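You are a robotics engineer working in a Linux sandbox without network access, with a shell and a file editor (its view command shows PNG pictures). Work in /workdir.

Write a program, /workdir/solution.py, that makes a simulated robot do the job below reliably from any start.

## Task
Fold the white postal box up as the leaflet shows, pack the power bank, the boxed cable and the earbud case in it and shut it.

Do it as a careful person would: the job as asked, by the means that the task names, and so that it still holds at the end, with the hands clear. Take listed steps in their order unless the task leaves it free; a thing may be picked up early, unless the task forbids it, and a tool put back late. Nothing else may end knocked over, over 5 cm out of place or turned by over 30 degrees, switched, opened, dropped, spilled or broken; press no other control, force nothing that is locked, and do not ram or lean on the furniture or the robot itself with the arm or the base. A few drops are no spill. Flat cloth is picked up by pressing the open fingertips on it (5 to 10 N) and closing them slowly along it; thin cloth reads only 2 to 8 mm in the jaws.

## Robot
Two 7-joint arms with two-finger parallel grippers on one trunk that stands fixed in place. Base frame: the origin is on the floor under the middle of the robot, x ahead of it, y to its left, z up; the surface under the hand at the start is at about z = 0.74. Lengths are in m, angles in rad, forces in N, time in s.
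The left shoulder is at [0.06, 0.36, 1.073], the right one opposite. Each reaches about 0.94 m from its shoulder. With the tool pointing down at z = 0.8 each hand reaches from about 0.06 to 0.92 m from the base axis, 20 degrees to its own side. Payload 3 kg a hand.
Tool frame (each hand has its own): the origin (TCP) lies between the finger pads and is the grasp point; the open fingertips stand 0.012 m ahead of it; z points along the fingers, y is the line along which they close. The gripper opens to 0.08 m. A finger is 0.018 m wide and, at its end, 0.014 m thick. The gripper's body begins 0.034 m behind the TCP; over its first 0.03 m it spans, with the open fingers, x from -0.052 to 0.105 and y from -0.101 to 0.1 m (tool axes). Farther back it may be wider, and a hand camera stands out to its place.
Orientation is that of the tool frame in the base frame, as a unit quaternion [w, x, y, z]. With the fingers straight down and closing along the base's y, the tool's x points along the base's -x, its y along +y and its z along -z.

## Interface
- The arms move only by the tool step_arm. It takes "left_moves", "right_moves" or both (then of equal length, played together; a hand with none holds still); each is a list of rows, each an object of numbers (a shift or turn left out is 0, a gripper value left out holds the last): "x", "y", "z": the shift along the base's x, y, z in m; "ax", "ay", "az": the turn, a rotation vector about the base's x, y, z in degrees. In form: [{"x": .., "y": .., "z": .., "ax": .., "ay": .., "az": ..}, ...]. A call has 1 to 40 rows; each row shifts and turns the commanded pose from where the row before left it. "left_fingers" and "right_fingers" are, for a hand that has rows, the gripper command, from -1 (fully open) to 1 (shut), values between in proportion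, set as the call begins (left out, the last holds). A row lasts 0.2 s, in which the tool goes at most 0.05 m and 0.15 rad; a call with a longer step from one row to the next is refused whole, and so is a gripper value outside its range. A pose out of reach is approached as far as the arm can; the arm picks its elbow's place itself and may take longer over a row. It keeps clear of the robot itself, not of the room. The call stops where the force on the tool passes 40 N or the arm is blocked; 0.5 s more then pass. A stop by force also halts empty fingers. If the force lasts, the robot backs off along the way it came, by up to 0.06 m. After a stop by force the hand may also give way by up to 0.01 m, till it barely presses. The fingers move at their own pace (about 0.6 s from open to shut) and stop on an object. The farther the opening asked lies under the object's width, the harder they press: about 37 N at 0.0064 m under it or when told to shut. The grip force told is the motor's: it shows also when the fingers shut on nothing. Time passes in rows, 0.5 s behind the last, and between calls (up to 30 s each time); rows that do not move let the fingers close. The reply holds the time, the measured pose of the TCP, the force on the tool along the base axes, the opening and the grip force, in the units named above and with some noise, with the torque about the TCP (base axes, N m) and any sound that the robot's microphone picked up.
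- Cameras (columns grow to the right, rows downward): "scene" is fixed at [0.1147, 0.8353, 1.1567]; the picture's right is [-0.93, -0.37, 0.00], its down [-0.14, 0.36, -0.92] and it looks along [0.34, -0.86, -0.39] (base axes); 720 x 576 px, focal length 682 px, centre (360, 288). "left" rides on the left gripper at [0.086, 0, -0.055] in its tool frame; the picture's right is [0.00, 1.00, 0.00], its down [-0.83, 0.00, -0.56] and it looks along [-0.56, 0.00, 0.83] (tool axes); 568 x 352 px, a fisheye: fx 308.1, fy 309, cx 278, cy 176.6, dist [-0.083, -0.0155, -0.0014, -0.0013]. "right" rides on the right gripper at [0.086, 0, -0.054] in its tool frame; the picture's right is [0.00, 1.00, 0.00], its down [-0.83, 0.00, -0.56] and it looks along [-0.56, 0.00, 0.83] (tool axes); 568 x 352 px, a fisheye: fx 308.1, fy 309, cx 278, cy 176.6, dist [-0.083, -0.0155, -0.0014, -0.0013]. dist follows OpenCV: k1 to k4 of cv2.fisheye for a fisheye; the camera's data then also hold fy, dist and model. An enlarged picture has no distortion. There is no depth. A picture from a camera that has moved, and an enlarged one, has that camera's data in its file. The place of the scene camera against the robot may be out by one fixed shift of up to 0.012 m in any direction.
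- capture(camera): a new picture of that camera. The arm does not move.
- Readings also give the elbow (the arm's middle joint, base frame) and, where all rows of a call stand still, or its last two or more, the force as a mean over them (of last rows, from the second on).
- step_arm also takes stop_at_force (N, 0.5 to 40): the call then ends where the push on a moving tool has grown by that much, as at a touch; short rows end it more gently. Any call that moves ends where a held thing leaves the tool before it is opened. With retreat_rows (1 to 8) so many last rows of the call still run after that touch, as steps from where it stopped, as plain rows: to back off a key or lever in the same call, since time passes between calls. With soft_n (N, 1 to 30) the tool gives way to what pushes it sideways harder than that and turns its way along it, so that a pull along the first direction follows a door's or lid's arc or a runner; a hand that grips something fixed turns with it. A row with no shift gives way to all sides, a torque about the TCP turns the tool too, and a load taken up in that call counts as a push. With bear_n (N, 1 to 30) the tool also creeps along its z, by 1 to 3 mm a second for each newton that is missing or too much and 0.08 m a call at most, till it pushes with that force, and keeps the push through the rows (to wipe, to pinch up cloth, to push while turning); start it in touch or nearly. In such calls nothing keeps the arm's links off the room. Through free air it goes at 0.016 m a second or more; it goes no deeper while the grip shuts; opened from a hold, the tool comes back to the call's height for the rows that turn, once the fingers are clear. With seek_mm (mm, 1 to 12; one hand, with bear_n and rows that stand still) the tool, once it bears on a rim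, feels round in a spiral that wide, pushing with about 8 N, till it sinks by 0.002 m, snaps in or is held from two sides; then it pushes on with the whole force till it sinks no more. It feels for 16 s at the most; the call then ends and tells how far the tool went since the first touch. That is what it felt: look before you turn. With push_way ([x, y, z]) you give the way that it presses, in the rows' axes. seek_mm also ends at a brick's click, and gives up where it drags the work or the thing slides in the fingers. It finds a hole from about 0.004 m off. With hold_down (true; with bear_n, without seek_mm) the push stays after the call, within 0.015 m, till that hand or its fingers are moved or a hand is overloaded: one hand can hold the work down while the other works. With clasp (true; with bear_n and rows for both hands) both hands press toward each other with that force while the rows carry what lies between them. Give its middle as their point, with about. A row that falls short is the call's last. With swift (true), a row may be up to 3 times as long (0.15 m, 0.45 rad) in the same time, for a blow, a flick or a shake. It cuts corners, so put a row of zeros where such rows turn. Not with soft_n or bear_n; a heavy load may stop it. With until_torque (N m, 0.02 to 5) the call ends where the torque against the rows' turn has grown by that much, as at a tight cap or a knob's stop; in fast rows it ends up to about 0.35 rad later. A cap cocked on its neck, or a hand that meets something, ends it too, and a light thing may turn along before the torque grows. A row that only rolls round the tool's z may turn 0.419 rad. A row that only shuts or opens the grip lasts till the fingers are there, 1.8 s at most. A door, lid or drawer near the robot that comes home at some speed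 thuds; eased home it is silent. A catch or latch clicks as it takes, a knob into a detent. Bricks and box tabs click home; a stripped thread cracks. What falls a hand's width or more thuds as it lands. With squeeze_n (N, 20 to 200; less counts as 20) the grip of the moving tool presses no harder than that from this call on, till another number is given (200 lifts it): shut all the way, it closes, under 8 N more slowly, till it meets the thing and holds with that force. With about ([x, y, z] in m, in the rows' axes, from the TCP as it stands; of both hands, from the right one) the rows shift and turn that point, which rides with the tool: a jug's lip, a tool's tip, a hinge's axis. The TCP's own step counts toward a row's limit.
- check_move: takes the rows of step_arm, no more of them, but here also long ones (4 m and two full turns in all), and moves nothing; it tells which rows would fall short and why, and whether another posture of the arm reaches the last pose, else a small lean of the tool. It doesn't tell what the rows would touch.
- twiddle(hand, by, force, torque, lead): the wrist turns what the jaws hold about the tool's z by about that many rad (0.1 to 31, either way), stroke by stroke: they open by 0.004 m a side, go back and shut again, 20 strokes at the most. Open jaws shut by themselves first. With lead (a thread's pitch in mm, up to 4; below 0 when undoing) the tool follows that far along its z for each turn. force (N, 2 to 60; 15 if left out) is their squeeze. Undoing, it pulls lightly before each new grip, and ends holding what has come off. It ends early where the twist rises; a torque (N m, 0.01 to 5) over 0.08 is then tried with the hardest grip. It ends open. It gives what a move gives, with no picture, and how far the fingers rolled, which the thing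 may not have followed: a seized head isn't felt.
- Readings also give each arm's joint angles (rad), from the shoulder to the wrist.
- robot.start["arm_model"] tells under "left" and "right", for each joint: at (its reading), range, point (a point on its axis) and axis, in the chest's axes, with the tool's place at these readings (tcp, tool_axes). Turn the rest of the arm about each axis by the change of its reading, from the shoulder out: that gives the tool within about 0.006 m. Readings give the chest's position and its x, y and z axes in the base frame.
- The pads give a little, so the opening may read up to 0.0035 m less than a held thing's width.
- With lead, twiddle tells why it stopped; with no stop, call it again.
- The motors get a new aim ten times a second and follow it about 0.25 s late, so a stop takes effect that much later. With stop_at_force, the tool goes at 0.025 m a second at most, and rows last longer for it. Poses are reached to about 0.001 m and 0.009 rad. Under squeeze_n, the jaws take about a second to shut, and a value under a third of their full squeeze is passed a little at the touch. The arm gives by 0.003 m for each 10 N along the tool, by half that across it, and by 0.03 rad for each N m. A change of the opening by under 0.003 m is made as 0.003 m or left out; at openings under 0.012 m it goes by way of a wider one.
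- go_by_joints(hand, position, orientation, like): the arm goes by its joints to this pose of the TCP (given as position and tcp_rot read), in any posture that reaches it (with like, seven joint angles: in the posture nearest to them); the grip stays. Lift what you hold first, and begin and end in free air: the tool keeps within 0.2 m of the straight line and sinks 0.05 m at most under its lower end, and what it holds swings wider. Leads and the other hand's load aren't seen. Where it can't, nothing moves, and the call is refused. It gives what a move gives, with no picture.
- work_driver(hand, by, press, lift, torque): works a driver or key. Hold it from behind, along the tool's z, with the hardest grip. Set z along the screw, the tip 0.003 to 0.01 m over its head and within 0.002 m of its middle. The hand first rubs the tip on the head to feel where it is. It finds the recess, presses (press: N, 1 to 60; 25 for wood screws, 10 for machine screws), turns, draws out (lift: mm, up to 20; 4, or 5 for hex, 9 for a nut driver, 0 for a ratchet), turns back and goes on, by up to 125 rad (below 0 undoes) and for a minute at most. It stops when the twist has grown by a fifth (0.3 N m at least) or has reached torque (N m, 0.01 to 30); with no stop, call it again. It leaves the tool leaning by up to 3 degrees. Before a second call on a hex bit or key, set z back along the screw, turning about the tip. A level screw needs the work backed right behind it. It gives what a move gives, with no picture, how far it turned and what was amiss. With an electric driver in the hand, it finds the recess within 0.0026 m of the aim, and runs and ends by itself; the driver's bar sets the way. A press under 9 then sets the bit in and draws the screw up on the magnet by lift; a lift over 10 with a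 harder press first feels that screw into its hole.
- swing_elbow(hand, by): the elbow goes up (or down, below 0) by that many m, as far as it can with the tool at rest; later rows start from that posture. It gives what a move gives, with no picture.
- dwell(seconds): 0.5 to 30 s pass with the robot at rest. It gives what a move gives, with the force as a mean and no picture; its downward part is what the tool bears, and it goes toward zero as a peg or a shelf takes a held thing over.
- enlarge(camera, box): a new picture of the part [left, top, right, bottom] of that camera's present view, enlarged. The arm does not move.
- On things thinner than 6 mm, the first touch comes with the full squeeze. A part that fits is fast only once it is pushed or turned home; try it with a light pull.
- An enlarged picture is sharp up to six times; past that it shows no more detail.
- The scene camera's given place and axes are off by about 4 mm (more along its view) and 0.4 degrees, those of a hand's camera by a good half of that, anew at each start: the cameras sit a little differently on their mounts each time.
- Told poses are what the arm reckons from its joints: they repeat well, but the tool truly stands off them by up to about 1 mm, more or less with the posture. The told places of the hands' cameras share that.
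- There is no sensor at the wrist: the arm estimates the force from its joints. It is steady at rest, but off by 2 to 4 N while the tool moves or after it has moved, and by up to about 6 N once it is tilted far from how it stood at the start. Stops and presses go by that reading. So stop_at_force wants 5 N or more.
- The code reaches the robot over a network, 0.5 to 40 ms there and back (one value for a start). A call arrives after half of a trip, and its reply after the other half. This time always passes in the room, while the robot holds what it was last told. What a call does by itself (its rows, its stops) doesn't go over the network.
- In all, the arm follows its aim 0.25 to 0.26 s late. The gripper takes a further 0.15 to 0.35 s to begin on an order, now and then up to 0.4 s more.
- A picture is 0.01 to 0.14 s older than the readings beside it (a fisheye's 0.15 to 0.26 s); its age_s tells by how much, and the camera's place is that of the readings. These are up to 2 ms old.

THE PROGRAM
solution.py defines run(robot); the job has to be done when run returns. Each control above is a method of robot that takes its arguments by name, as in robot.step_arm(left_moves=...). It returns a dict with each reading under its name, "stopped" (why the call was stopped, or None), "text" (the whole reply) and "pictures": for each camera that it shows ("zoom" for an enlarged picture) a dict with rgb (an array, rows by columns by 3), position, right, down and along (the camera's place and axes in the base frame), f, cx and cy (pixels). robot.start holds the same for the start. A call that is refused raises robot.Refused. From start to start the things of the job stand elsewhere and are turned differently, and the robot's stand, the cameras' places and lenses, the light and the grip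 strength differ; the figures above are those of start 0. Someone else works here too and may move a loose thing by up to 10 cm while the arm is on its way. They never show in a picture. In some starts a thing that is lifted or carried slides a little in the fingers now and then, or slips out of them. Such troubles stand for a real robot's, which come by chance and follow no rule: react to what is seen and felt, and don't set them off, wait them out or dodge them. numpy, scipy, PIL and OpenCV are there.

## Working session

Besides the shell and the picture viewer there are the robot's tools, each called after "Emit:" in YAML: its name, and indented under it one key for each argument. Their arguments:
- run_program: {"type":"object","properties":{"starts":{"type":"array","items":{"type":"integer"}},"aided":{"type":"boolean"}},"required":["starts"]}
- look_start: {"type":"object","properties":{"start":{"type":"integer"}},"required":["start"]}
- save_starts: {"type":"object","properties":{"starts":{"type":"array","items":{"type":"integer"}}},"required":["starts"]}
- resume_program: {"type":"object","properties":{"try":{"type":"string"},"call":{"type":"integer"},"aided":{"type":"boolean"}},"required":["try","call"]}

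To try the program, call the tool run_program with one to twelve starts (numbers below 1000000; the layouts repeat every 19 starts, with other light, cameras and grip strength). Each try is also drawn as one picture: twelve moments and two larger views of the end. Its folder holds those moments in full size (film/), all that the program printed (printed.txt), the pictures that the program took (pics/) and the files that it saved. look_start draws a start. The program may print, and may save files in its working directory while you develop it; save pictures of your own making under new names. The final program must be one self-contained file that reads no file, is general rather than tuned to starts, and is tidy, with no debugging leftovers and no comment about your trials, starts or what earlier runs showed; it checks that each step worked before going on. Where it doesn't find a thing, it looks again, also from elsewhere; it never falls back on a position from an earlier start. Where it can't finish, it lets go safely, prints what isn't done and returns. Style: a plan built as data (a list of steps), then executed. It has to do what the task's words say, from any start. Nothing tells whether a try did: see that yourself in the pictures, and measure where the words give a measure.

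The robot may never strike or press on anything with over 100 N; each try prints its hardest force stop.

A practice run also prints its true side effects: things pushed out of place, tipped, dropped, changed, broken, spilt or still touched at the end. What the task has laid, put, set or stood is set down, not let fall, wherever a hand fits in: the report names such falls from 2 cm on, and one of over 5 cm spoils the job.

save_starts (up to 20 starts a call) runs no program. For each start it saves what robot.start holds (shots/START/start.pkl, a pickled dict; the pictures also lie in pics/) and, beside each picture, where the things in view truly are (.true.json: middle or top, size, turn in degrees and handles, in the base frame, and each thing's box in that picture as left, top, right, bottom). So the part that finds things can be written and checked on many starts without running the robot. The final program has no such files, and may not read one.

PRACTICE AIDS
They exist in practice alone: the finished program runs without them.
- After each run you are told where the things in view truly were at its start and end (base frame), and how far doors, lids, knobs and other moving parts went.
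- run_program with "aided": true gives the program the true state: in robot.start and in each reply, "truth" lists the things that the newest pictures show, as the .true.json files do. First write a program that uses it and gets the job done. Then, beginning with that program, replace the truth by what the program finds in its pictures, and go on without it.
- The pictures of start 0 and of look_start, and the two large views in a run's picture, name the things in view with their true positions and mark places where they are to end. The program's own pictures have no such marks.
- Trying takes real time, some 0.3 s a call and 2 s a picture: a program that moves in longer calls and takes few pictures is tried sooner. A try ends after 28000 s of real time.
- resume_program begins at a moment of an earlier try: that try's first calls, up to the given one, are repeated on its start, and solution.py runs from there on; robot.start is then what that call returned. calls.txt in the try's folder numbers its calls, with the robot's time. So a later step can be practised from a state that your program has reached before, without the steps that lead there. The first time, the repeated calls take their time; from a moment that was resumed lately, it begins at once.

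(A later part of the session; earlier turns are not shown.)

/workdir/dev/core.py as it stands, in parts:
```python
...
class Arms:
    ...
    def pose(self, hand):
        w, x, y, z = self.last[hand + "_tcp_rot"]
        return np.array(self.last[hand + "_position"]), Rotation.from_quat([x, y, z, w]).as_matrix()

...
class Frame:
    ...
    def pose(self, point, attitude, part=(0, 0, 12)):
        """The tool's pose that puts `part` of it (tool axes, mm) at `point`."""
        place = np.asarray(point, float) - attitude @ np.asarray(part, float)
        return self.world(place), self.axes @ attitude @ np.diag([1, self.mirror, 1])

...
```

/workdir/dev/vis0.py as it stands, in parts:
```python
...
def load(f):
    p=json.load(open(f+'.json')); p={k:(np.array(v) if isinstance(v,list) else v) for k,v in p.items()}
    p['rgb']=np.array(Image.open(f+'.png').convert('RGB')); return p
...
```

```bash
cd /workdir && ls -la . dev && cat dev/core.py dev/dbg.py
```

```text
.:
total 56
drwxr-xr-x  8 agent agent  4096 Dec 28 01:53 .
drwxr-xr-x 22 root  root   4096 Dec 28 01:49 ..
drwxr-xr-x  2 agent agent  4096 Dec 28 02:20 __pycache__
drwxr-xr-x  2 agent agent  4096 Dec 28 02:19 dev
-rwxr-xr-x  1 agent agent    83 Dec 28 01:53 mk.sh
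drwxr-xr-x  2 agent agent  4096 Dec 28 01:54 pics
drwxr-xr-x 14 agent agent  4096 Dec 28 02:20 runs
drwxr-xr-x 21 agent agent  4096 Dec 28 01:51 shots
-rw-r--r--  1 agent agent 12605 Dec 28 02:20 solution.py
drwxr-xr-x  3 agent agent  4096 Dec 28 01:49 start0
-rw-r--r--  1 agent agent   812 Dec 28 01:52 summ.py

dev:
total 68
drwxr-xr-x 2 agent agent 4096 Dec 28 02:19 .
drwxr-xr-x 8 agent agent 4096 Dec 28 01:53 ..
-rw-r--r-- 1 agent agent 4899 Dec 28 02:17 core.py
-rw-r--r-- 1 agent agent 2214 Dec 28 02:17 dbg.py
-rw-r--r-- 1 agent agent 1459 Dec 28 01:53 e1.py
-rw-r--r-- 1 agent agent 1743 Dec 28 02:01 e2.py
-rw-r--r-- 1 agent agent 1320 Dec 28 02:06 e3.py
-rw-r--r-- 1 agent agent  425 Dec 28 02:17 e4.py
-rw-r--r-- 1 agent agent 1493 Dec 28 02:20 e5.py
-rw-r--r-- 1 agent agent 3999 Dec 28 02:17 fold.py
-rw-r--r-- 1 agent agent 1091 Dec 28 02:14 lay.py
-rw-r--r-- 1 agent agent 2863 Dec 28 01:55 lib0.py
-rw-r--r-- 1 agent agent  494 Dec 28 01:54 o1.py
-rw-r--r-- 1 agent agent  577 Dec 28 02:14 o2.py
-rw-r--r-- 1 agent agent  836 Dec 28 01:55 piv.py
-rw-r--r-- 1 agent agent  977 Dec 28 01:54 vis0.py
"""Fold the postal box, pack the three things in it and shut it."""
import cv2
import numpy as np
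from scipy.spatial.transform import Rotation

HANDS = ("left", "right")
TABLE_Z = 0.74
DOWN = np.diag([-1.0, 1.0, -1.0])


def sin(degrees):
    return np.sin(np.radians(degrees))


def cos(degrees):
    return np.cos(np.radians(degrees))


def turn(axis, degrees):
    return Rotation.from_euler(axis, degrees, degrees=True).as_matrix()


def steps(first, last, most):
    """Values from first to last, both included, at most `most` apart."""
    return np.linspace(first, last, int(np.ceil(abs(last - first) / most)) + 1)


class Failed(Exception):
    """A step did not do what it should."""


# ---------------------------------------------------------------- moving the arms

class Arms:
    """Turns lists of poses (place in m, rotation matrix) into rows for step_arm."""

    def __init__(self, robot):
        self.robot = robot
        self.last = robot.start
        self.aim = {hand: self.pose(hand) for hand in HANDS}

    def pose(self, hand):
        w, x, y, z = self.last[hand + "_tcp_rot"]
        return np.array(self.last[hand + "_position"]), Rotation.from_quat([x, y, z, w]).as_matrix()

    def force(self, hand):
        return np.array(self.last[hand + "_force"])

    def opening(self, hand):
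        return 1000 * self.last[hand + "_opening"]

    def rows(self, hand, poses, pace, spin):
        """The poses passed row by row, no more than `pace` mm and `spin` degrees apart."""
        out, (p, r) = [], self.aim[hand]
        for q, s in poses:
            w = Rotation.from_matrix(s @ r.T).as_rotvec()
            n = int(np.ceil(max(1e-6, 1000 * np.linalg.norm(q - p) / pace, np.degrees(np.linalg.norm(w)) / spin)))
            out += [(p + (q - p) * k / n, Rotation.from_rotvec(w * k / n).as_matrix() @ r) for k in range(1, n + 1)]
            p, r = q, s
        return out

    def deltas(self, hand, path):
        out, (p, r) = [], self.aim[hand]
        for q, s in path:
            w = Rotation.from_matrix(s @ r.T).as_rotvec(degrees=True)
            out.append(dict(zip(("x", "y", "z", "ax", "ay", "az"), map(float, (*(q - p), *w)))))
            p, r = q, s
        return out

    def move(self, goals, pace=40, spin=8, jaws=None, rest=0, **options):
        """Takes each hand of `goals` through its poses; `jaws` gives openings in mm."""
        paths = {hand: self.rows(hand, poses or [self.aim[hand]], pace, spin) for hand, poses in goals.items()}
        length = max(map(len, paths.values())) + rest
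        paths = {hand: path + [path[-1]] * (length - len(path)) for hand, path in paths.items()}
        for hand, width in (jaws or {}).items():
            options[hand + "_fingers"] = float(1 - width / 40)
        for i in range(0, length, 40):
            moves = {hand + "_moves": self.deltas(hand, path[i:i + 40]) for hand, path in paths.items()}
            self.last = self.robot.step_arm(**moves, **options)
            if self.last["stopped"]:
                self.aim.update({hand: self.pose(hand) for hand in paths})
                raise Failed("the arm stopped: %s" % self.last["stopped"])
            self.aim.update({hand: path[i:i + 40][-1] for hand, path in paths.items()})

    def grip(self, hand, width, **options):
        self.move({hand: []}, jaws={hand: width}, **options)

    def wait(self, seconds):
        self.last = self.robot.dwell(seconds=seconds)


class Frame:
    """The box's own axes, in mm: origin on the table under the middle of its floor, x away from
    the robot, y toward the lid. With the lid on the robot's right they are a mirror image, and
    the two arms swap their parts."""

    def __init__(self, x, y, yaw, table=TABLE_Z):
        self.x, self.y, self.yaw, self.table = x, y, yaw, table
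        self.mirror = 1 if cos(yaw) > 0 else -1
        self.origin = np.array([x, y, table])
        self.axes = turn("z", yaw) @ np.diag([self.mirror, 1, 1])
        self.lid_hand, self.front_hand = HANDS[::self.mirror]

    def world(self, point):
        return self.origin + np.asarray(point, float) @ self.axes.T / 1000

    def local(self, point):
        return 1000 * (np.asarray(point, float) - self.origin) @ self.axes

    def pose(self, point, attitude, part=(0, 0, 12)):
        """The tool's pose that puts `part` of it (tool axes, mm) at `point`."""
        place = np.asarray(point, float) - attitude @ np.asarray(part, float)
        return self.world(place), self.axes @ attitude @ np.diag([1, self.mirror, 1])

    def part_at(self, pose, part=(0, 0, 12)):
        return self.local(pose[0]) + self.axes.T @ pose[1] @ np.diag([1, self.mirror, 1]) @ np.asarray(part, float)


def attitude(yaw, lean_x=0.0, lean_y=0.0):
    """Fingers down, the camera toward -x turned by yaw, the wrist leaning toward +x and +y."""
    return turn("y", lean_x) @ turn("x", -lean_y) @ turn("z", yaw) @ DOWN

# ---- debugging helpers
np.set_printoptions(precision=1, suppress=True, linewidth=200)
PIV={'inner wall':(0,-.1285),'wall top':(0,-.1216),'front wall':(0,-.0766),'right front ear':(.1247,-.0731),'left front ear':(-.1247,-.0731),'right lid wing':(.097,.1933),'left lid wing':(-.097,.1933),'right back ear':(.1247,.0731),'left back ear':(-.1247,.0731),'right side':(.1016,0),'left side':(-.1016,0),'lid':(0,.1216),'lid flap':(0,.2646),'back wall':(0,.0766)}
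def true_frame(th):
    A=[(0,0)];Bq=[th['white postal box']['centre'][:2]]
    for k,v in PIV.items():
        t=th.get('white postal box '+k)
        if t and t['pivot'][2]<0.7435: A.append(v);Bq.append(t['pivot'][:2])
    if len(A)<4: return Frame(*Bq[0],th['white postal box']['yaw'])
    A=np.array(A);Bq=np.array(Bq);a=A-A.mean(0);b=Bq-Bq.mean(0)
    yaw=np.degrees(np.arctan2((a[:,0]*b[:,1]-a[:,1]*b[:,0]).sum(),(a*b).sum()))
    return Frame(*(Bq.mean(0)-turn('z',yaw)[:2,:2]@A.mean(0)),yaw)
def peek(job,tag='',cams=('scene',)):
    T={}
    for c in cams:
        if c=='zoom':
            sc=job.robot.start['pictures']['scene'] if 'scene' in job.robot.start.get('pictures',{}) else job.robot.capture(camera='scene')['pictures']['scene']
            d=job.box.world([0,20,30])-sc['position']; z=d@sc['along']; u,v=sc['cx']+sc['f']*(d@sc['right'])/z, sc['cy']+sc['f']*(d@sc['down'])/z; w=sc['f']*0.2/z
            r=job.robot.enlarge(camera='scene',box=[max(0,int(u-w)),max(0,int(v-w*.8)),min(720,int(u+w)),min(576,int(v+w*.8))])
        else: r=job.robot.capture(camera=c)
        for t in r.get('truth',[]): T[t['name']]=t
    bx=T.get('white postal box')
    ab=lambda k:''.join(w[0] if i<len(k.split())-1 else w[:4] for i,w in enumerate(k.split()))
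    print('  ##',tag,'t=%.0f'%job.arms.last['clock'],bx and (job.box.local(bx['centre']),bx['yaw'],bx['tilt']),' '.join('%s=%.0f'%(ab(k[17:]),t['now']) for k,t in T.items() if 'now' in t and abs(t['now'])>1))
    return T
def tell(job,hand,tag='',part=(0,0,12)):
    a=job.arms; print('   ',tag,hand[0],job.box.part_at(a.pose(hand),part),'err',job.box.part_at(a.pose(hand),part)-job.box.part_at(a.aim[hand],part),'F',a.force(hand)@job.box.axes,'o=%.1f'%a.opening(hand),a.last.get('sound',''))
```

```bash
cd /workdir && cat dev/fold.py dev/e4.py dev/e5.py dev/vis0.py dev/lay.py; head -c 3000 runs/013_start18/printed.txt
```

```text
# ---------------------------------------------------------------- the folding moves

HALF = 1.4          # half the card's thickness; the creases lie this high over the table
SAFE = 110          # fingertips travel at this height


class Job:
    def __init__(self, robot):
        self.robot = robot
        self.arms = Arms(robot)
        self.box = None

    def go(self, hand, points, att, part=(0, 0, 12), **options):
        self.arms.move({hand: [self.box.pose(p, att, part) for p in points]}, **options)

    def rise(self, hand, height=SAFE, **options):
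        place, rot = self.arms.aim[hand]
        place = np.array([*place[:2], max(place[2], self.box.table + (height + 12) / 1000)])
        self.arms.move({hand: [(place, rot)]}, **options)

    def hold(self, hand, point, att, force=28):
        x, y, z = point
        self.go(hand, [(x, y, SAFE), (x, y, z + 8)], att, jaws={hand: 80})
        self.go(hand, [(x, y, z - 0.15 * force)], att, pace=4, rest=1)
        for _ in range(3):
            lack = force - self.arms.force(hand)[2]
            if abs(lack) < 3:
                break
            place, rot = self.arms.aim[hand]
            self.arms.move({hand: [(place - [0, 0, 0.00022 * lack], rot)]}, pace=3, rest=1)
        tell(self, hand, 'hold')

    def raise_flap(self, hand, hinge, out, length, att, pad, push, upto, last, radius, dwell):
        """hinge: a point (x, y) of the crease; out: the way the flap lies from it."""
        hinge, out = np.array([*hinge, 0.0]), np.array([*out, 0.0])

        def at(along, up):
            return hinge + along * out + [0, 0, up]

        def behind(a):
            if a <= 90:
                return at(length * cos(a) + HALF * sin(a) - 3 * cos(a), max(1.0, HALF + length * sin(a) - (length - radius)))
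            return at(radius * cos(a) + HALF * sin(a), HALF + radius * sin(a) - HALF * cos(a))

        self.go(hand, [at(length + 8, SAFE), at(length + 8, 8)], att, pad, jaws={hand: 80})
        self.go(hand, [at(length + 6, -1.5)], att, pad, pace=4)
        tell(self, hand, 'down', pad)
        reach = length - 0.4 * push
        self.go(hand, [at(reach, -1.5)], att, pad, pace=3)
        tell(self, hand, 'push', pad)
        self.go(hand, [at(reach * cos(a), reach * sin(a) - 1.5) for a in steps(0, upto, 4)[1:]], att, pad, pace=4)
        tell(self, hand, 'lift', pad)
        self.go(hand, [at(length + 8, reach * sin(upto)), at(length + 8, 1)], att, pad, pace=10)
        self.go(hand, [behind(a) for a in steps(10, last, 7)], att, pad, pace=7)
        tell(self, hand, 'over', pad)
        if dwell:
            self.arms.wait(dwell)
            tell(self, hand, 'held', pad)
        self.go(hand, [behind(a) for a in steps(last, max(10, last * 0.5 - 10), 12)[1:]], att, pad, pace=15)

    def fold_side(self, side):
        hand = self.box.front_hand
        att = attitude(90, 3 * side, -22)
        self.raise_flap(hand, (101.6 * side, -30), (side, 0), 45, att, (8.5, -40 * side, 12), 16, 36, 152, 37, 9)
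        self.rise(hand)

    def fold_ear(self, side, end):
        """end: -1 for a front ear, 1 for a back ear."""
        hand = self.box.front_hand if end < 0 else self.box.lid_hand
        att = attitude(-90 * end, 0, 12 * end)

        def at(inward, outward, z=11):
            return side * (101.6 - inward), end * (73.1 + outward), z

        outer = (-8.5, side * end * 23, 12)
        self.go(hand, [at(-20, 34, SAFE), at(-20, 34)], att, outer, jaws={hand: 46})
        self.go(hand, [at(36 * sin(a), 36 * cos(a)) for a in steps(0, 112, 10)], att, outer, pace=8)
        self.go(hand, [at(33, 20), at(28, 52), at(-14, 52)], att, outer, pace=15)
        peek(self, 'ear1')
        self.go(hand, [at(-14, 30), at(-14, -36)], att, outer, pace=8)
        self.arms.grip(hand, 17)
        self.arms.wait(5)
        tell(self, hand, 'pinch', outer)
        peek(self, 'pinched')
        self.arms.grip(hand, 46)
        self.go(hand, [at(-14, 25)], att, outer, pace=15)
        self.rise(hand)

def run(robot):
    j=Job(robot); j.box=true_frame({t['name']:t for t in robot.start['truth']}); b=j.box
    print(b.x,b.y,b.yaw)
    j.arms.move({b.front_hand:[b.pose((0,-150,200),attitude(90))],b.lid_hand:[b.pose((0,100,200),attitude(-90))]})
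    j.hold(b.lid_hand,(0,42,2.8),attitude(-90))
    for s in (1,-1):
        j.fold_side(s); peek(j,'side')
    for s in (1,-1):
        j.fold_ear(s,-1); peek(j,'ear',('zoom',))

import pickle
def run(robot):
    a=Arms(robot); b=Frame(0.45,0.0,0.0,0.90); rng=np.random.default_rng(1); log=[]
    def mv(g,**k):
        q0={h:a.last[h+'_joint angles'] for h in HANDS}; aim0=dict(a.aim)
        try: a.move(g,**k)
        except Failed as e: print(e)
        extra=[k for k in a.last if not k.startswith(('left_','right_','chest','clock','text','stopped','pictures')) and 'joints allow' not in k]
        log.append(dict(q0=q0,aim0=aim0,goal=g,q={h:a.last[h+'_joint angles'] for h in HANDS},pose={h:a.pose(h) for h in HANDS},extra=extra,F={h:a.force(h) for h in HANDS}))
        if extra:
            if len(log)<8: print(extra,[l for l in a.last['text'].split('\n') if not l.startswith(('left_','right_','chest'))])
            a.aim={h:a.pose(h) if h in g else a.aim[h] for h in HANDS}
    for i in range(26):
        x=rng.uniform(-60,60); y=rng.uniform(-40,40)
        al=attitude(rng.choice([-90,-90,-90,-50,-130,0]),0,rng.choice([0,0,0,10,20]))
        if i%3==2: ar=attitude(0,-rng.uniform(0,20),-rng.uniform(0,35))
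        else: ar=attitude(90,rng.choice([3,-3]),-rng.uniform(0,28))
        dx=rng.uniform(-100,100); dz=rng.uniform(0,50)
        mv({'left':[b.pose((x,y+60,0),al)],'right':[b.pose((x+dx,y-200,dz),ar)]},pace=45,spin=8)
        mv({'right':[b.pose((x+dx,y+70,dz),ar)]},pace=14)
        if i<2: mv({'right':[]})
        p,r=a.aim['right']; mv({'right':[(p-[0,0.12,0],r)]},pace=45)
    pickle.dump((robot.start['arm_model'],log),open('log.pkl','wb'))
import numpy as np, json, cv2
from PIL import Image
def load(f):
    p=json.load(open(f+'.json')); p={k:(np.array(v) if isinstance(v,list) else v) for k,v in p.items()}
    p['rgb']=np.array(Image.open(f+'.png').convert('RGB')); return p
def project(p,P):
    d=np.asarray(P,float)-p['position']; x=d@p['right']; y=d@p['down']; z=d@p['along']
    if p.get('model')=='fisheye':
        r=np.hypot(x,y)+1e-12; t=np.arctan2(r,z); k=p['dist']; td=t*(1+k[0]*t**2+k[1]*t**4+k[2]*t**6+k[3]*t**8)
        return np.stack([p['cx']+p['f']*td*x/r,p['cy']+p['fy']*td*y/r],-1)
    return np.stack([p['cx']+p['f']*x/z,p['cy']+p.get('fy',p['f'])*y/z],-1)
def ortho(p,c,yaw,xr,yr,res=0.0005,z=0.743):
    X,Y=np.meshgrid(np.arange(xr[0],xr[1],res),np.arange(yr[1],yr[0],-res))
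    a=np.radians(yaw); P=np.stack([c[0]+X*np.cos(a)-Y*np.sin(a),c[1]+X*np.sin(a)+Y*np.cos(a),z+0*X],-1)
    uv=(project(p,P)-0.5).astype(np.float32)
    return cv2.remap(p['rgb'],uv[...,0],uv[...,1],cv2.INTER_CUBIC)
import json,pickle,numpy as np
def truth(s):
    th={}
    for c in ['scene','left','right']:
        for t in json.load(open(f'/workdir/shots/{s}/pics/000_{c}.true.json'))['things']: th[t['name']]=t
    return th
PIV={'inner wall':(0,-.1285),'wall top':(0,-.1216),'front wall':(0,-.0766),'right front ear':(.1247,-.0731),'left front ear':(-.1247,-.0731),'right lid wing':(.097,.1933),'left lid wing':(-.097,.1933),'right back ear':(.1247,.0731),'left back ear':(-.1247,.0731),'right side':(.1016,0),'left side':(-.1016,0),'lid':(0,.1216),'lid flap':(0,.2646),'back wall':(0,.0766)}
def boxpose(th):
    A=[(0,0)];Bq=[th['white postal box']['centre'][:2]]
    for k,v in PIV.items():
        t=th.get('white postal box '+k)
        if t: A.append(v);Bq.append(t['pivot'][:2])
    A=np.array(A);Bq=np.array(Bq);a=A-A.mean(0);b=Bq-Bq.mean(0)
    yaw=np.arctan2((a[:,0]*b[:,1]-a[:,1]*b[:,0]).sum(),(a*b).sum()); R=np.array([[np.cos(yaw),-np.sin(yaw)],[np.sin(yaw),np.cos(yaw)]])
    return Bq.mean(0)-R@A.mean(0),yaw
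def start(s): return pickle.load(open(f'/workdir/shots/{s}/start.pkl','rb'))
['truth'] ['clock: 3.0', "left joints allow a turn about the tool's z of: [2.618, -2.967]", "right joints allow a turn about the tool's z of: [4.014, -2.443]"]
['right hand out of reach, approached as far as the arm can', 'truth'] ['clock: 7.5', 'right hand out of reach, approached as far as the arm can: row 15 (row 15: the arm would meet the other arm; short by 0.012 m and 0.0 rad)', "right joints allow a turn about the tool's z of: [0.0, 0.0]"]
['truth'] ['clock: 8.2', "right joints allow a turn about the tool's z of: [0.0, 0.0]"]
['truth'] ['clock: 9.3', "right joints allow a turn about the tool's z of: [3.84, -2.443]"]
['truth'] ['clock: 12.2', "left joints allow a turn about the tool's z of: [4.363, -1.396]", "right joints allow a turn about the tool's z of: [4.189, -1.745]"]
the arm stopped: stopped in row 14 (right hand): the force on the tool passed its limit at 49 N (the readings are from after the stop) (hand on the other arm); the commanded pose is now the measured one
['stops so far', 'truth'] ['clock: 17.9', "right joints allow a turn about the tool's z of: [3.491, -3.316]", 'stops so far: 1, the hardest at 49 N', 'stopped in row 14 (right hand): the force on the tool passed its limit at 49 N (the readings are from after the stop) (hand on the other arm); the commanded pose is now the measured one']
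['stops so far', 'truth'] ['clock: 18.6', "right joints allow a turn about the tool's z of: [3.491, -3.316]", 'stops so far: 1, the hardest at 49 N']
the arm stopped: stopped in row 17 (right hand): the force on the tool passed its limit at 48 N (the readings are from after the stop) (hand on the other arm); the commanded pose is now the measured one
the arm stopped: stopped in row 16 (right hand): the force on the tool passed its limit at 53 N (the readings are from after the stop) (hand on the other arm); the commanded pose is now the measured one
the arm stopped: stopped in row 17 (right hand): the force on the tool passed its limit at 50 N (the readings are from after the stop) (hand on the other arm); the commanded pose is now the measured one
the arm stopped: stopped in row 17 (right hand): the force on the tool passed its limit at 52 N (the readings are from after the stop) (hand on the other arm); the commanded pose is now the measured one
the arm stopped: stopped in row 20 (right hand): the force on the tool passed its limit at 43 N (the readings are from after the stop) (hand on the other arm); the commanded pose is now the measured one
the arm stopped: stopped in row 16 (right hand): the force on the tool passed its limit at 53 N (the readings are from after the stop) (hand on the other arm); the commanded pose is now the measured one
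the arm stopped: stopped in row 17 (right hand): the force on the tool passed its limit at 51 N (the readings are from after the stop) (hand on the other arm); the commanded pose is now the measured one
the arm stopped: stopped in row 17 (right hand): the force on the tool passed its limit at 45 N
```

View /workdir/start0/pics/000_scene.png

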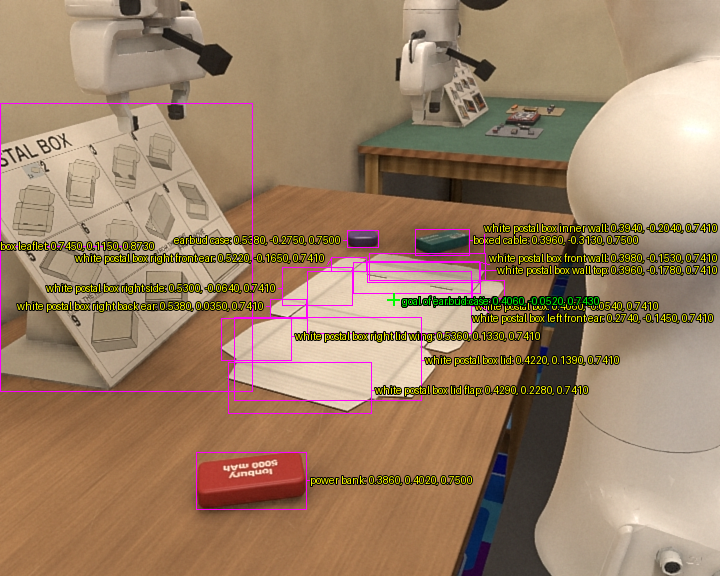

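```bash
cd /workdir && python3 -c "
import pickle,numpy as np
np.set_printoptions(precision=3,suppress=True,linewidth=200)
m,log=pickle.load(open('runs/013_start18/log.pkl','rb'))
print(type(m),m.keys())
for h in m:
    if isinstance(m[h],dict):
        print(h,m[h].keys())
        for k,v in m[h].items(): print(k,v)
    else: print(h,m[h])
for i,l in enumerate(log):
    e=[x for x in l['extra'] if x not in('truth','stops so far')]
    if 'left' not in l['goal'] and len(l['goal']['right']) and np.linalg.norm(l['goal']['right'][-1][0]-l['pose']['right'][0])>0.004: print(i,e,np.array(l['q']['left']),np.array(l['q']['right']),l['pose']['right'][0]-l['pose']['left'][0],np.linalg.norm(l['F']['right']).round())
"
```

```text
<class 'dict'> dict_keys(['left', 'right'])
left dict_keys(['at', 'range', 'point', 'axis', 'slides', 'tcp', 'tool_axes'])
at [0.27925, -0.17855, 0.10856, 2.39075, 0.02426, 0.92852, 0.36949]
range [[-2.86234, 2.86234], [-1.72788, 1.72788], [-2.86234, 2.86234], [0.10472, 3.03687], [-2.86234, 2.86234], [-0.57596, 3.12414], [-3.64774, 2.07694]]
point [[0.06, 0.36, 0.0], [0.06, 0.36, 0.0], [0.006, 0.3755, 0.311], [0.0812, 0.3446, 0.3255], [0.413, 0.2132, 0.1616], [0.413, 0.2132, 0.1616], [0.495, 0.1812, 0.0546]]
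axis [[0.0, 0.0, -1.0], [0.2756, 0.9613, 0.0], [0.1707, -0.0489, -0.9841], [0.3764, 0.9263, 0.0192], [-0.7461, 0.2908, 0.599], [0.363, 0.9318, -0.0002], [0.0001, 0.0002, 1.0]]
slides [False, False, False, False, False, False, False]
tcp [0.495, 0.1812, -0.0454]
tool_axes [[-1.0, 0.0019, 0.0001], [0.0019, 1.0, -0.0002], [-0.0001, -0.0002, -1.0]]
right dict_keys(['at', 'range', 'point', 'axis', 'slides', 'tcp', 'tool_axes'])
at [0.08988, 0.08901, -0.02374, 2.16857, 0.00279, 0.88383, 0.06405]
range [[-2.86234, 2.86234], [-1.72788, 1.72788], [-2.86234, 2.86234], [0.10472, 3.03687], [-2.86234, 2.86234], [-0.57596, 3.12414], [-3.64774, 2.07694]]
point [[0.06, -0.36, 0.0], [0.06, -0.36, 0.0], [0.088, -0.3575, 0.3148], [0.1699, -0.3521, 0.3074], [0.5185, -0.3293, 0.1278], [0.5185, -0.3293, 0.1278], [0.6063, -0.3237, 0.0208]]
axis [[0.0, 0.0, 1.0], [-0.0897, 0.996, 0.0], [0.0885, 0.008, 0.996], [-0.0661, 0.9978, -0.0021], [0.7717, 0.0498, -0.634], [-0.0644, 0.9979, 0.0], [0.0003, 0.0001, -1.0]]
slides [False, False, False, False, False, False, False]
tcp [0.6063, -0.3237, -0.0792]
tool_axes [[-1.0, -0.0003, -0.0003], [-0.0003, 1.0, 0.0001], [0.0003, 0.0001, -1.0]]
1 ['right hand out of reach, approached as far as the arm can'] [ 0.419  0.037  0.159  2.498  0.054  0.595 -1.033] [-0.326  0.157  1.096  2.368 -0.089  0.543 -0.735] [-0.017 -0.079  0.041] 13.0
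5 [] [0.48  0.047 0.148 2.499 0.079 0.565 0.586] [ 2.344 -0.25  -1.745  2.51   0.339  0.417 -1.288] [ 0.011 -0.126  0.018] 2.0
9 ['right hand out of reach, approached as far as the arm can'] [ 0.307  0.182  0.26   2.318  0.082  0.663 -1.103] [0.508 0.045 0.237 2.525 0.494 0.377 0.319] [-0.064 -0.095  0.015] 1.0
12 ['right hand out of reach, approached as far as the arm can'] [ 0.316  0.147  0.271  2.372  0.094  0.574 -1.091] [-0.415  0.539  1.058  2.178 -0.019  0.476 -1.042] [ 0.041 -0.043  0.026] 29.0
13 [] [ 0.346  0.161  0.265  2.342  0.021  0.613 -1.023] [-0.843  0.456  1.286  2.37   0.04   0.494 -1.21 ] [ 0.04  -0.142  0.025] 3.0
15 ['right hand out of reach, approached as far as the arm can'] [0.503 0.066 0.197 2.492 0.093 0.539 0.627] [-1.655  0.298  2.386  2.803 -0.112  0.298 -0.628] [-0.076 -0.096  0.038] 1.0
18 [] [ 0.152  0.115  0.339  2.445  0.682  0.536 -2.358] [-0.332  0.354  0.99   2.377  0.049  0.325  0.557] [-0.012 -0.098  0.006] 2.0
21 ['right hand out of reach, approached as far as the arm can'] [ 0.281  0.052  0.248  2.524  0.133  0.471 -1.14 ] [-0.375  0.504  1.108  2.292 -0.356  0.297 -0.649] [-0.002 -0.046  0.032] 33.0
22 [] [ 0.305  0.054  0.25   2.489  0.007  0.529 -1.016] [-0.89   0.45   1.424  2.512 -0.316  0.326 -0.833] [-0.004 -0.147  0.023] 2.0
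24 ['right hand out of reach, approached as far as the arm can'] [ 0.353  0.185  0.283  2.311 -0.031  0.634 -0.89 ] [-0.492  0.583  1.077  2.197 -0.452  0.478 -0.773] [ 0.058 -0.051  0.011] 33.0
25 [] [ 0.379  0.201  0.283  2.274 -0.08   0.677 -0.85 ] [-0.885  0.494  1.262  2.388 -0.387  0.461 -0.946] [ 0.056 -0.148  0.01 ] 1.0
27 ['right hand out of reach, approached as far as the arm can'] [ 0.353  0.192  0.279  2.293 -0.035  0.634 -0.88 ] [-0.52   0.447  1.065  2.386  0.264  0.031  0.061] [ 0.073 -0.087  0.021] 16.0
28 [] [ 0.377  0.209  0.276  2.26  -0.093  0.686 -0.852] [-1.035  0.436  1.349  2.525  0.251  0.117 -0.124] [ 0.072 -0.196  0.022] 2.0
30 [] [0.457 0.061 0.257 2.522 0.398 0.431 0.361] [-1.075  0.454  1.655  2.723 -0.173  0.241 -0.803] [-0.043 -0.082  0.013] 1.0
33 ['right hand out of reach, approached as far as the arm can'] [ 0.253  0.054  0.278  2.515  0.604  0.506 -2.262] [-0.307  0.34   1.101  2.196 -0.435  0.744 -0.496] [-0.006 -0.068  0.048] 2.0
36 ['right hand out of reach, approached as far as the arm can'] [ 0.417  0.056  0.232  2.477 -0.007  0.59   0.658] [-0.356  0.19   1.047  2.407  0.941  0.197 -0.305] [ 0.064 -0.088  0.043] 8.0
39 ['right hand out of reach, approached as far as the arm can'] [ 0.208  0.138  0.422  2.405  0.202  0.515 -1.819] [ 0.206 -0.077  0.674  2.576  0.801  0.365 -1.389] [-0.088 -0.034  0.04 ] 12.0
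42 ['right hand out of reach, approached as far as the arm can'] [ 0.276 -0.005  0.415  2.602  0.408  0.438 -1.234] [ 2.318 -0.213 -1.452  2.62   0.173  0.298 -0.822] [-0.062 -0.04   0.022] 2.0
45 ['right hand out of reach, approached as far as the arm can'] [ 0.283 -0.023  0.45   2.62   0.11   0.461 -0.251] [ 1.452 -0.269 -0.702  2.765  0.435  0.295  0.344] [-0.027 -0.107  0.044] 19.0
46 [] [ 0.286 -0.01   0.456  2.58   0.035  0.531 -0.155] [ 1.065 -0.508 -0.663  2.951  0.082  0.403  0.353] [-0.029 -0.216  0.038] 1.0
48 [] [ 0.161  0.101  0.419  2.478  0.789  0.452 -0.106] [ 2.217 -0.972 -1.658  2.438 -1.031  0.635 -0.248] [-0.031 -0.096  0.029] 1.0
51 ['right hand out of reach, approached as far as the arm can'] [ 0.183 -0.051  0.391  2.604  0.204  0.597 -0.471] [ 2.423 -0.674 -1.569  2.513 -0.869  0.744 -0.047] [-0.094 -0.102  0.013] 22.0
52 [] [ 0.187 -0.051  0.407  2.599  0.145  0.604 -0.377] [ 1.913 -0.817 -1.34   2.747 -0.951  0.85  -0.178] [-0.09  -0.213  0.013] 2.0
54 ['right hand out of reach, approached as far as the arm can'] [ 0.127  0.131  0.435  2.388 -0.002  0.6   -1.665] [ 2.388 -0.513 -1.869  2.361 -0.686  0.443  1.   ] [ 0.027 -0.132  0.02 ] 22.0
55 [] [ 0.162  0.145  0.428  2.361 -0.103  0.649 -1.597] [ 1.913 -0.531 -1.625  2.515 -0.693  0.49   0.805] [ 0.03  -0.237  0.023] 2.0
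57 [] [ 0.068  0.049  0.478  2.525  0.374  0.487 -2.049] [ 2.517 -0.775 -1.782  2.325 -1.044  0.667 -0.122] [-0.028 -0.075  0.006] 2.0
60 ['right hand out of reach, approached as far as the arm can'] [ 0.182  0.019  0.506  2.559  0.08   0.485 -0.946] [ 2.32  -0.738 -1.581  2.342 -0.78   0.866 -0.321] [ 0.013 -0.074  0.051] 17.0
61 [] [ 0.194  0.033  0.506  2.525 -0.012  0.545 -0.86 ] [ 1.881 -0.824 -1.389  2.538 -0.838  0.942 -0.452] [ 0.012 -0.184  0.05 ] 2.0
63 ['right hand out of reach, approached as far as the arm can'] [-0.002  0.099  0.517  2.473  0.401  0.461 -2.079] [ 2.592 -0.609 -2.039  2.374 -0.438  0.016  0.728] [ 0.031 -0.089  0.023] 2.0
66 ['right hand out of reach, approached as far as the arm can'] [ 0.15  -0.061  0.531  2.644  0.023  0.459 -0.173] [ 2.546 -0.866 -1.787  2.203 -0.876  0.775 -0.332] [ 0.056 -0.051  0.014] 38.0
67 [] [ 0.154 -0.038  0.548  2.594 -0.07   0.531 -0.089] [ 2.161 -0.831 -1.637  2.424 -0.892  0.785 -0.407] [ 0.049 -0.148  0.012] 3.0
69 [] [-0.024  0.127  0.572  2.454  0.719  0.447 -1.665] [ 2.457 -0.953 -1.812  2.29  -0.953  0.501 -0.304] [-0.022 -0.043  0.015] 2.0
72 ['right hand out of reach, approached as far as the arm can'] [0.311 0.171 0.279 2.386 0.241 0.435 0.407] [ 2.176 -0.267 -1.517  2.513 -0.246  0.417  0.878] [-0.061 -0.081  0.046] 27.0
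73 [] [0.356 0.173 0.253 2.361 0.122 0.471 0.52 ] [ 1.613 -0.476 -1.215  2.676 -0.506  0.527  0.815] [-0.061 -0.183  0.042] 3.0
75 ['right hand out of reach, approached as far as the arm can'] [ 0.213 -0.023  0.374  2.592  0.344  0.496 -1.285] [ 2.59  -0.602 -1.777  2.368 -0.867  0.571 -0.134] [-0.039 -0.049  0.017] 8.0
78 ['right hand out of reach, approached as far as the arm can'] [ 0.227  0.23   0.377  2.26  -0.082  0.641 -1.55 ] [ 2.32  -0.733 -1.738  2.37  -0.901  0.513 -0.283] [-0.024 -0.063  0.035] 29.0
79 [] [ 0.262  0.25   0.374  2.213 -0.152  0.705 -1.531] [ 1.908 -0.827 -1.567  2.536 -0.909  0.625 -0.55 ] [-0.029 -0.16   0.031] 2.0
```

```bash
cd /workdir && cat > dev/kin.py <<'EOF'
import pickle,numpy as np
from scipy.spatial.transform import Rotation as R
from scipy.optimize import least_squares
M=pickle.load(open('/workdir/runs/013_start18/log.pkl','rb'))[0]
CH=np.array([0,0,1.073])
def fk(h,q):
    m=M[h]; Rm=np.eye(3); t=np.zeros(3); pts=[];axs=[]
    for i in range(7):
        p=np.array(m['point'][i]); a=np.array(m['axis'][i]); a=a/np.linalg.norm(a)
        pts.append(Rm@p+t+CH); axs.append(Rm@a)
        r=R.from_rotvec(a*(q[i]-m['at'][i])).as_matrix()
        t=Rm@(p-r@p)+t; Rm=Rm@r
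    return np.array(pts),np.array(axs),Rm@np.array(m['tcp'])+t+CH,Rm@np.array(m['tool_axes']).T
def ik(h,pose,like,w=0.02):
    like=np.array(like,float); lo,hi=np.array(M[h]['range']).T
    def f(q,w):
        _,_,p,r=fk(h,q)
        return np.r_[(p-pose[0])*5,R.from_matrix(r@pose[1].T).as_rotvec(),w*(q-like)]
    s=least_squares(f,np.clip(like,lo+1e-3,hi-1e-3),bounds=(lo,hi),args=(w,))
    like=s.x; s=least_squares(f,s.x,bounds=(lo,hi),args=(0.002,))
    return s.x,np.linalg.norm(s.fun[:6])
def seg(a,b,c,d):
    s=np.linspace(0,1,25)[:,None]; P=a+(b-a)*s; Q=c+(d-c)*s
    return np.linalg.norm(P[:,None]-Q[None],axis=2).min()
def segs(h,q):
    pts,axs,p,r=fk(h,q); z=r[:,2]
    top=p-0.207*z
    return dict(fore=(pts[3],pts[4]),w6=(pts[4]-0.03*axs[5],pts[4]+0.03*axs[5]),l7=(top-0.03*z,p-0.11*z),hand=(p-0.065*z-0.07*r[:,1],p-0.065*z+0.07*r[:,1]))
def dists(ql,qr):
    A=segs('left',ql);B=segs('right',qr)
    return {(a,b):seg(*A[a],*B[b]) for a in A for b in B}
if __name__=='__main__':
    np.set_printoptions(precision=3,suppress=True,linewidth=200)
    log=pickle.load(open('/workdir/runs/013_start18/log.pkl','rb'))[1]
    for i,l in enumerate(log):
        if 'left' not in l['goal'] and len(l['goal']['right']) and l['goal']['right'][-1][0][1]>l['aim0']['right'][0][1]:
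            d=dists(l['q']['left'],l['q']['right']); k=sorted(d,key=d.get)[:4]
            print(i,'guard' if any('reach' in e for e in l['extra']) else 'force','%2.0f'%np.linalg.norm(l['F']['right']),[(a+'-'+b,int(1000*d[a,b])) for a,b in k])
    q,e=ik('right',(np.array([.55,-.03,.76]),np.diag([-1.,1,-1])),[.5,.5,0,2,0,.7,0]);print(q,e)
    d=dists([0.778,0.532,0.056,2.3,-0.087,0.309,-0.592],[0.897,0.597,-0.361,2.201,1.276,0.574,-2.189]);print([(a+'-'+b,int(1000*d[a,b])) for a,b in sorted(d,key=d.get)[:4]])
EOF
python3 dev/kin.py
```

```text
1 guard 13 [('l7-hand', 94), ('hand-hand', 98), ('l7-l7', 106), ('hand-l7', 130)]
5 force  2 [('hand-hand', 87), ('hand-l7', 117), ('l7-hand', 162), ('l7-l7', 179)]
9 guard  1 [('hand-hand', 61), ('l7-hand', 92), ('w6-hand', 137), ('hand-l7', 143)]
12 guard 29 [('hand-hand', 79), ('l7-hand', 88), ('hand-l7', 115), ('l7-l7', 116)]
15 guard  1 [('hand-hand', 67), ('hand-l7', 128), ('l7-hand', 132), ('l7-l7', 162)]
18 force  2 [('hand-hand', 78), ('l7-hand', 102), ('hand-l7', 145), ('w6-hand', 167)]
21 guard 33 [('hand-hand', 85), ('l7-hand', 90), ('l7-l7', 110), ('hand-l7', 123)]
24 guard 33 [('hand-hand', 77), ('l7-hand', 88), ('hand-l7', 104), ('l7-l7', 107)]
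27 guard 16 [('hand-hand', 79), ('l7-hand', 81), ('hand-l7', 156), ('l7-l7', 157)]
30 force  1 [('hand-hand', 61), ('hand-l7', 92), ('l7-hand', 144), ('l7-l7', 161)]
33 guard  2 [('hand-hand', 65), ('l7-hand', 108), ('hand-l7', 119), ('l7-l7', 123)]
36 guard  8 [('hand-hand', 74), ('l7-hand', 82), ('hand-l7', 113), ('l7-l7', 157)]
39 guard 12 [('hand-hand', 79), ('l7-hand', 85), ('l7-l7', 140), ('w6-l7', 142)]
42 guard  2 [('hand-hand', 78), ('l7-hand', 94), ('hand-l7', 110), ('l7-l7', 120)]
45 guard 19 [('hand-hand', 78), ('l7-hand', 85), ('hand-l7', 141), ('w6-hand', 150)]
48 force  1 [('hand-hand', 88), ('hand-l7', 117), ('l7-hand', 171), ('l7-l7', 193)]
51 guard 22 [('hand-hand', 72), ('hand-l7', 101), ('l7-hand', 128), ('w6-l7', 152)]
54 guard 22 [('hand-hand', 69), ('l7-hand', 92), ('hand-l7', 144), ('l7-l7', 171)]
57 force  2 [('hand-hand', 65), ('hand-l7', 120), ('l7-hand', 122), ('l7-l7', 132)]
60 guard 17 [('l7-hand', 95), ('hand-hand', 102), ('l7-l7', 109), ('hand-l7', 136)]
63 guard  2 [('hand-hand', 75), ('l7-hand', 102), ('hand-l7', 141), ('w6-hand', 177)]
66 guard 38 [('hand-hand', 54), ('l7-hand', 81), ('l7-l7', 112), ('hand-l7', 121)]
69 force  2 [('hand-hand', 103), ('l7-hand', 126), ('hand-l7', 135), ('l7-l7', 146)]
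72 guard 27 [('hand-hand', 75), ('l7-hand', 80), ('w6-hand', 111), ('hand-l7', 114)]
75 guard  8 [('hand-hand', 78), ('l7-hand', 89), ('hand-l7', 107), ('l7-l7', 107)]
78 guard 29 [('hand-hand', 65), ('l7-hand', 95), ('l7-l7', 115), ('hand-l7', 127)]
[ 0.694  0.657 -0.093  2.024  0.127  0.466  0.506] 6.9187147389505245e-09
[('hand-hand', 92), ('l7-w6', 97), ('l7-fore', 106), ('l7-hand', 110)]
```

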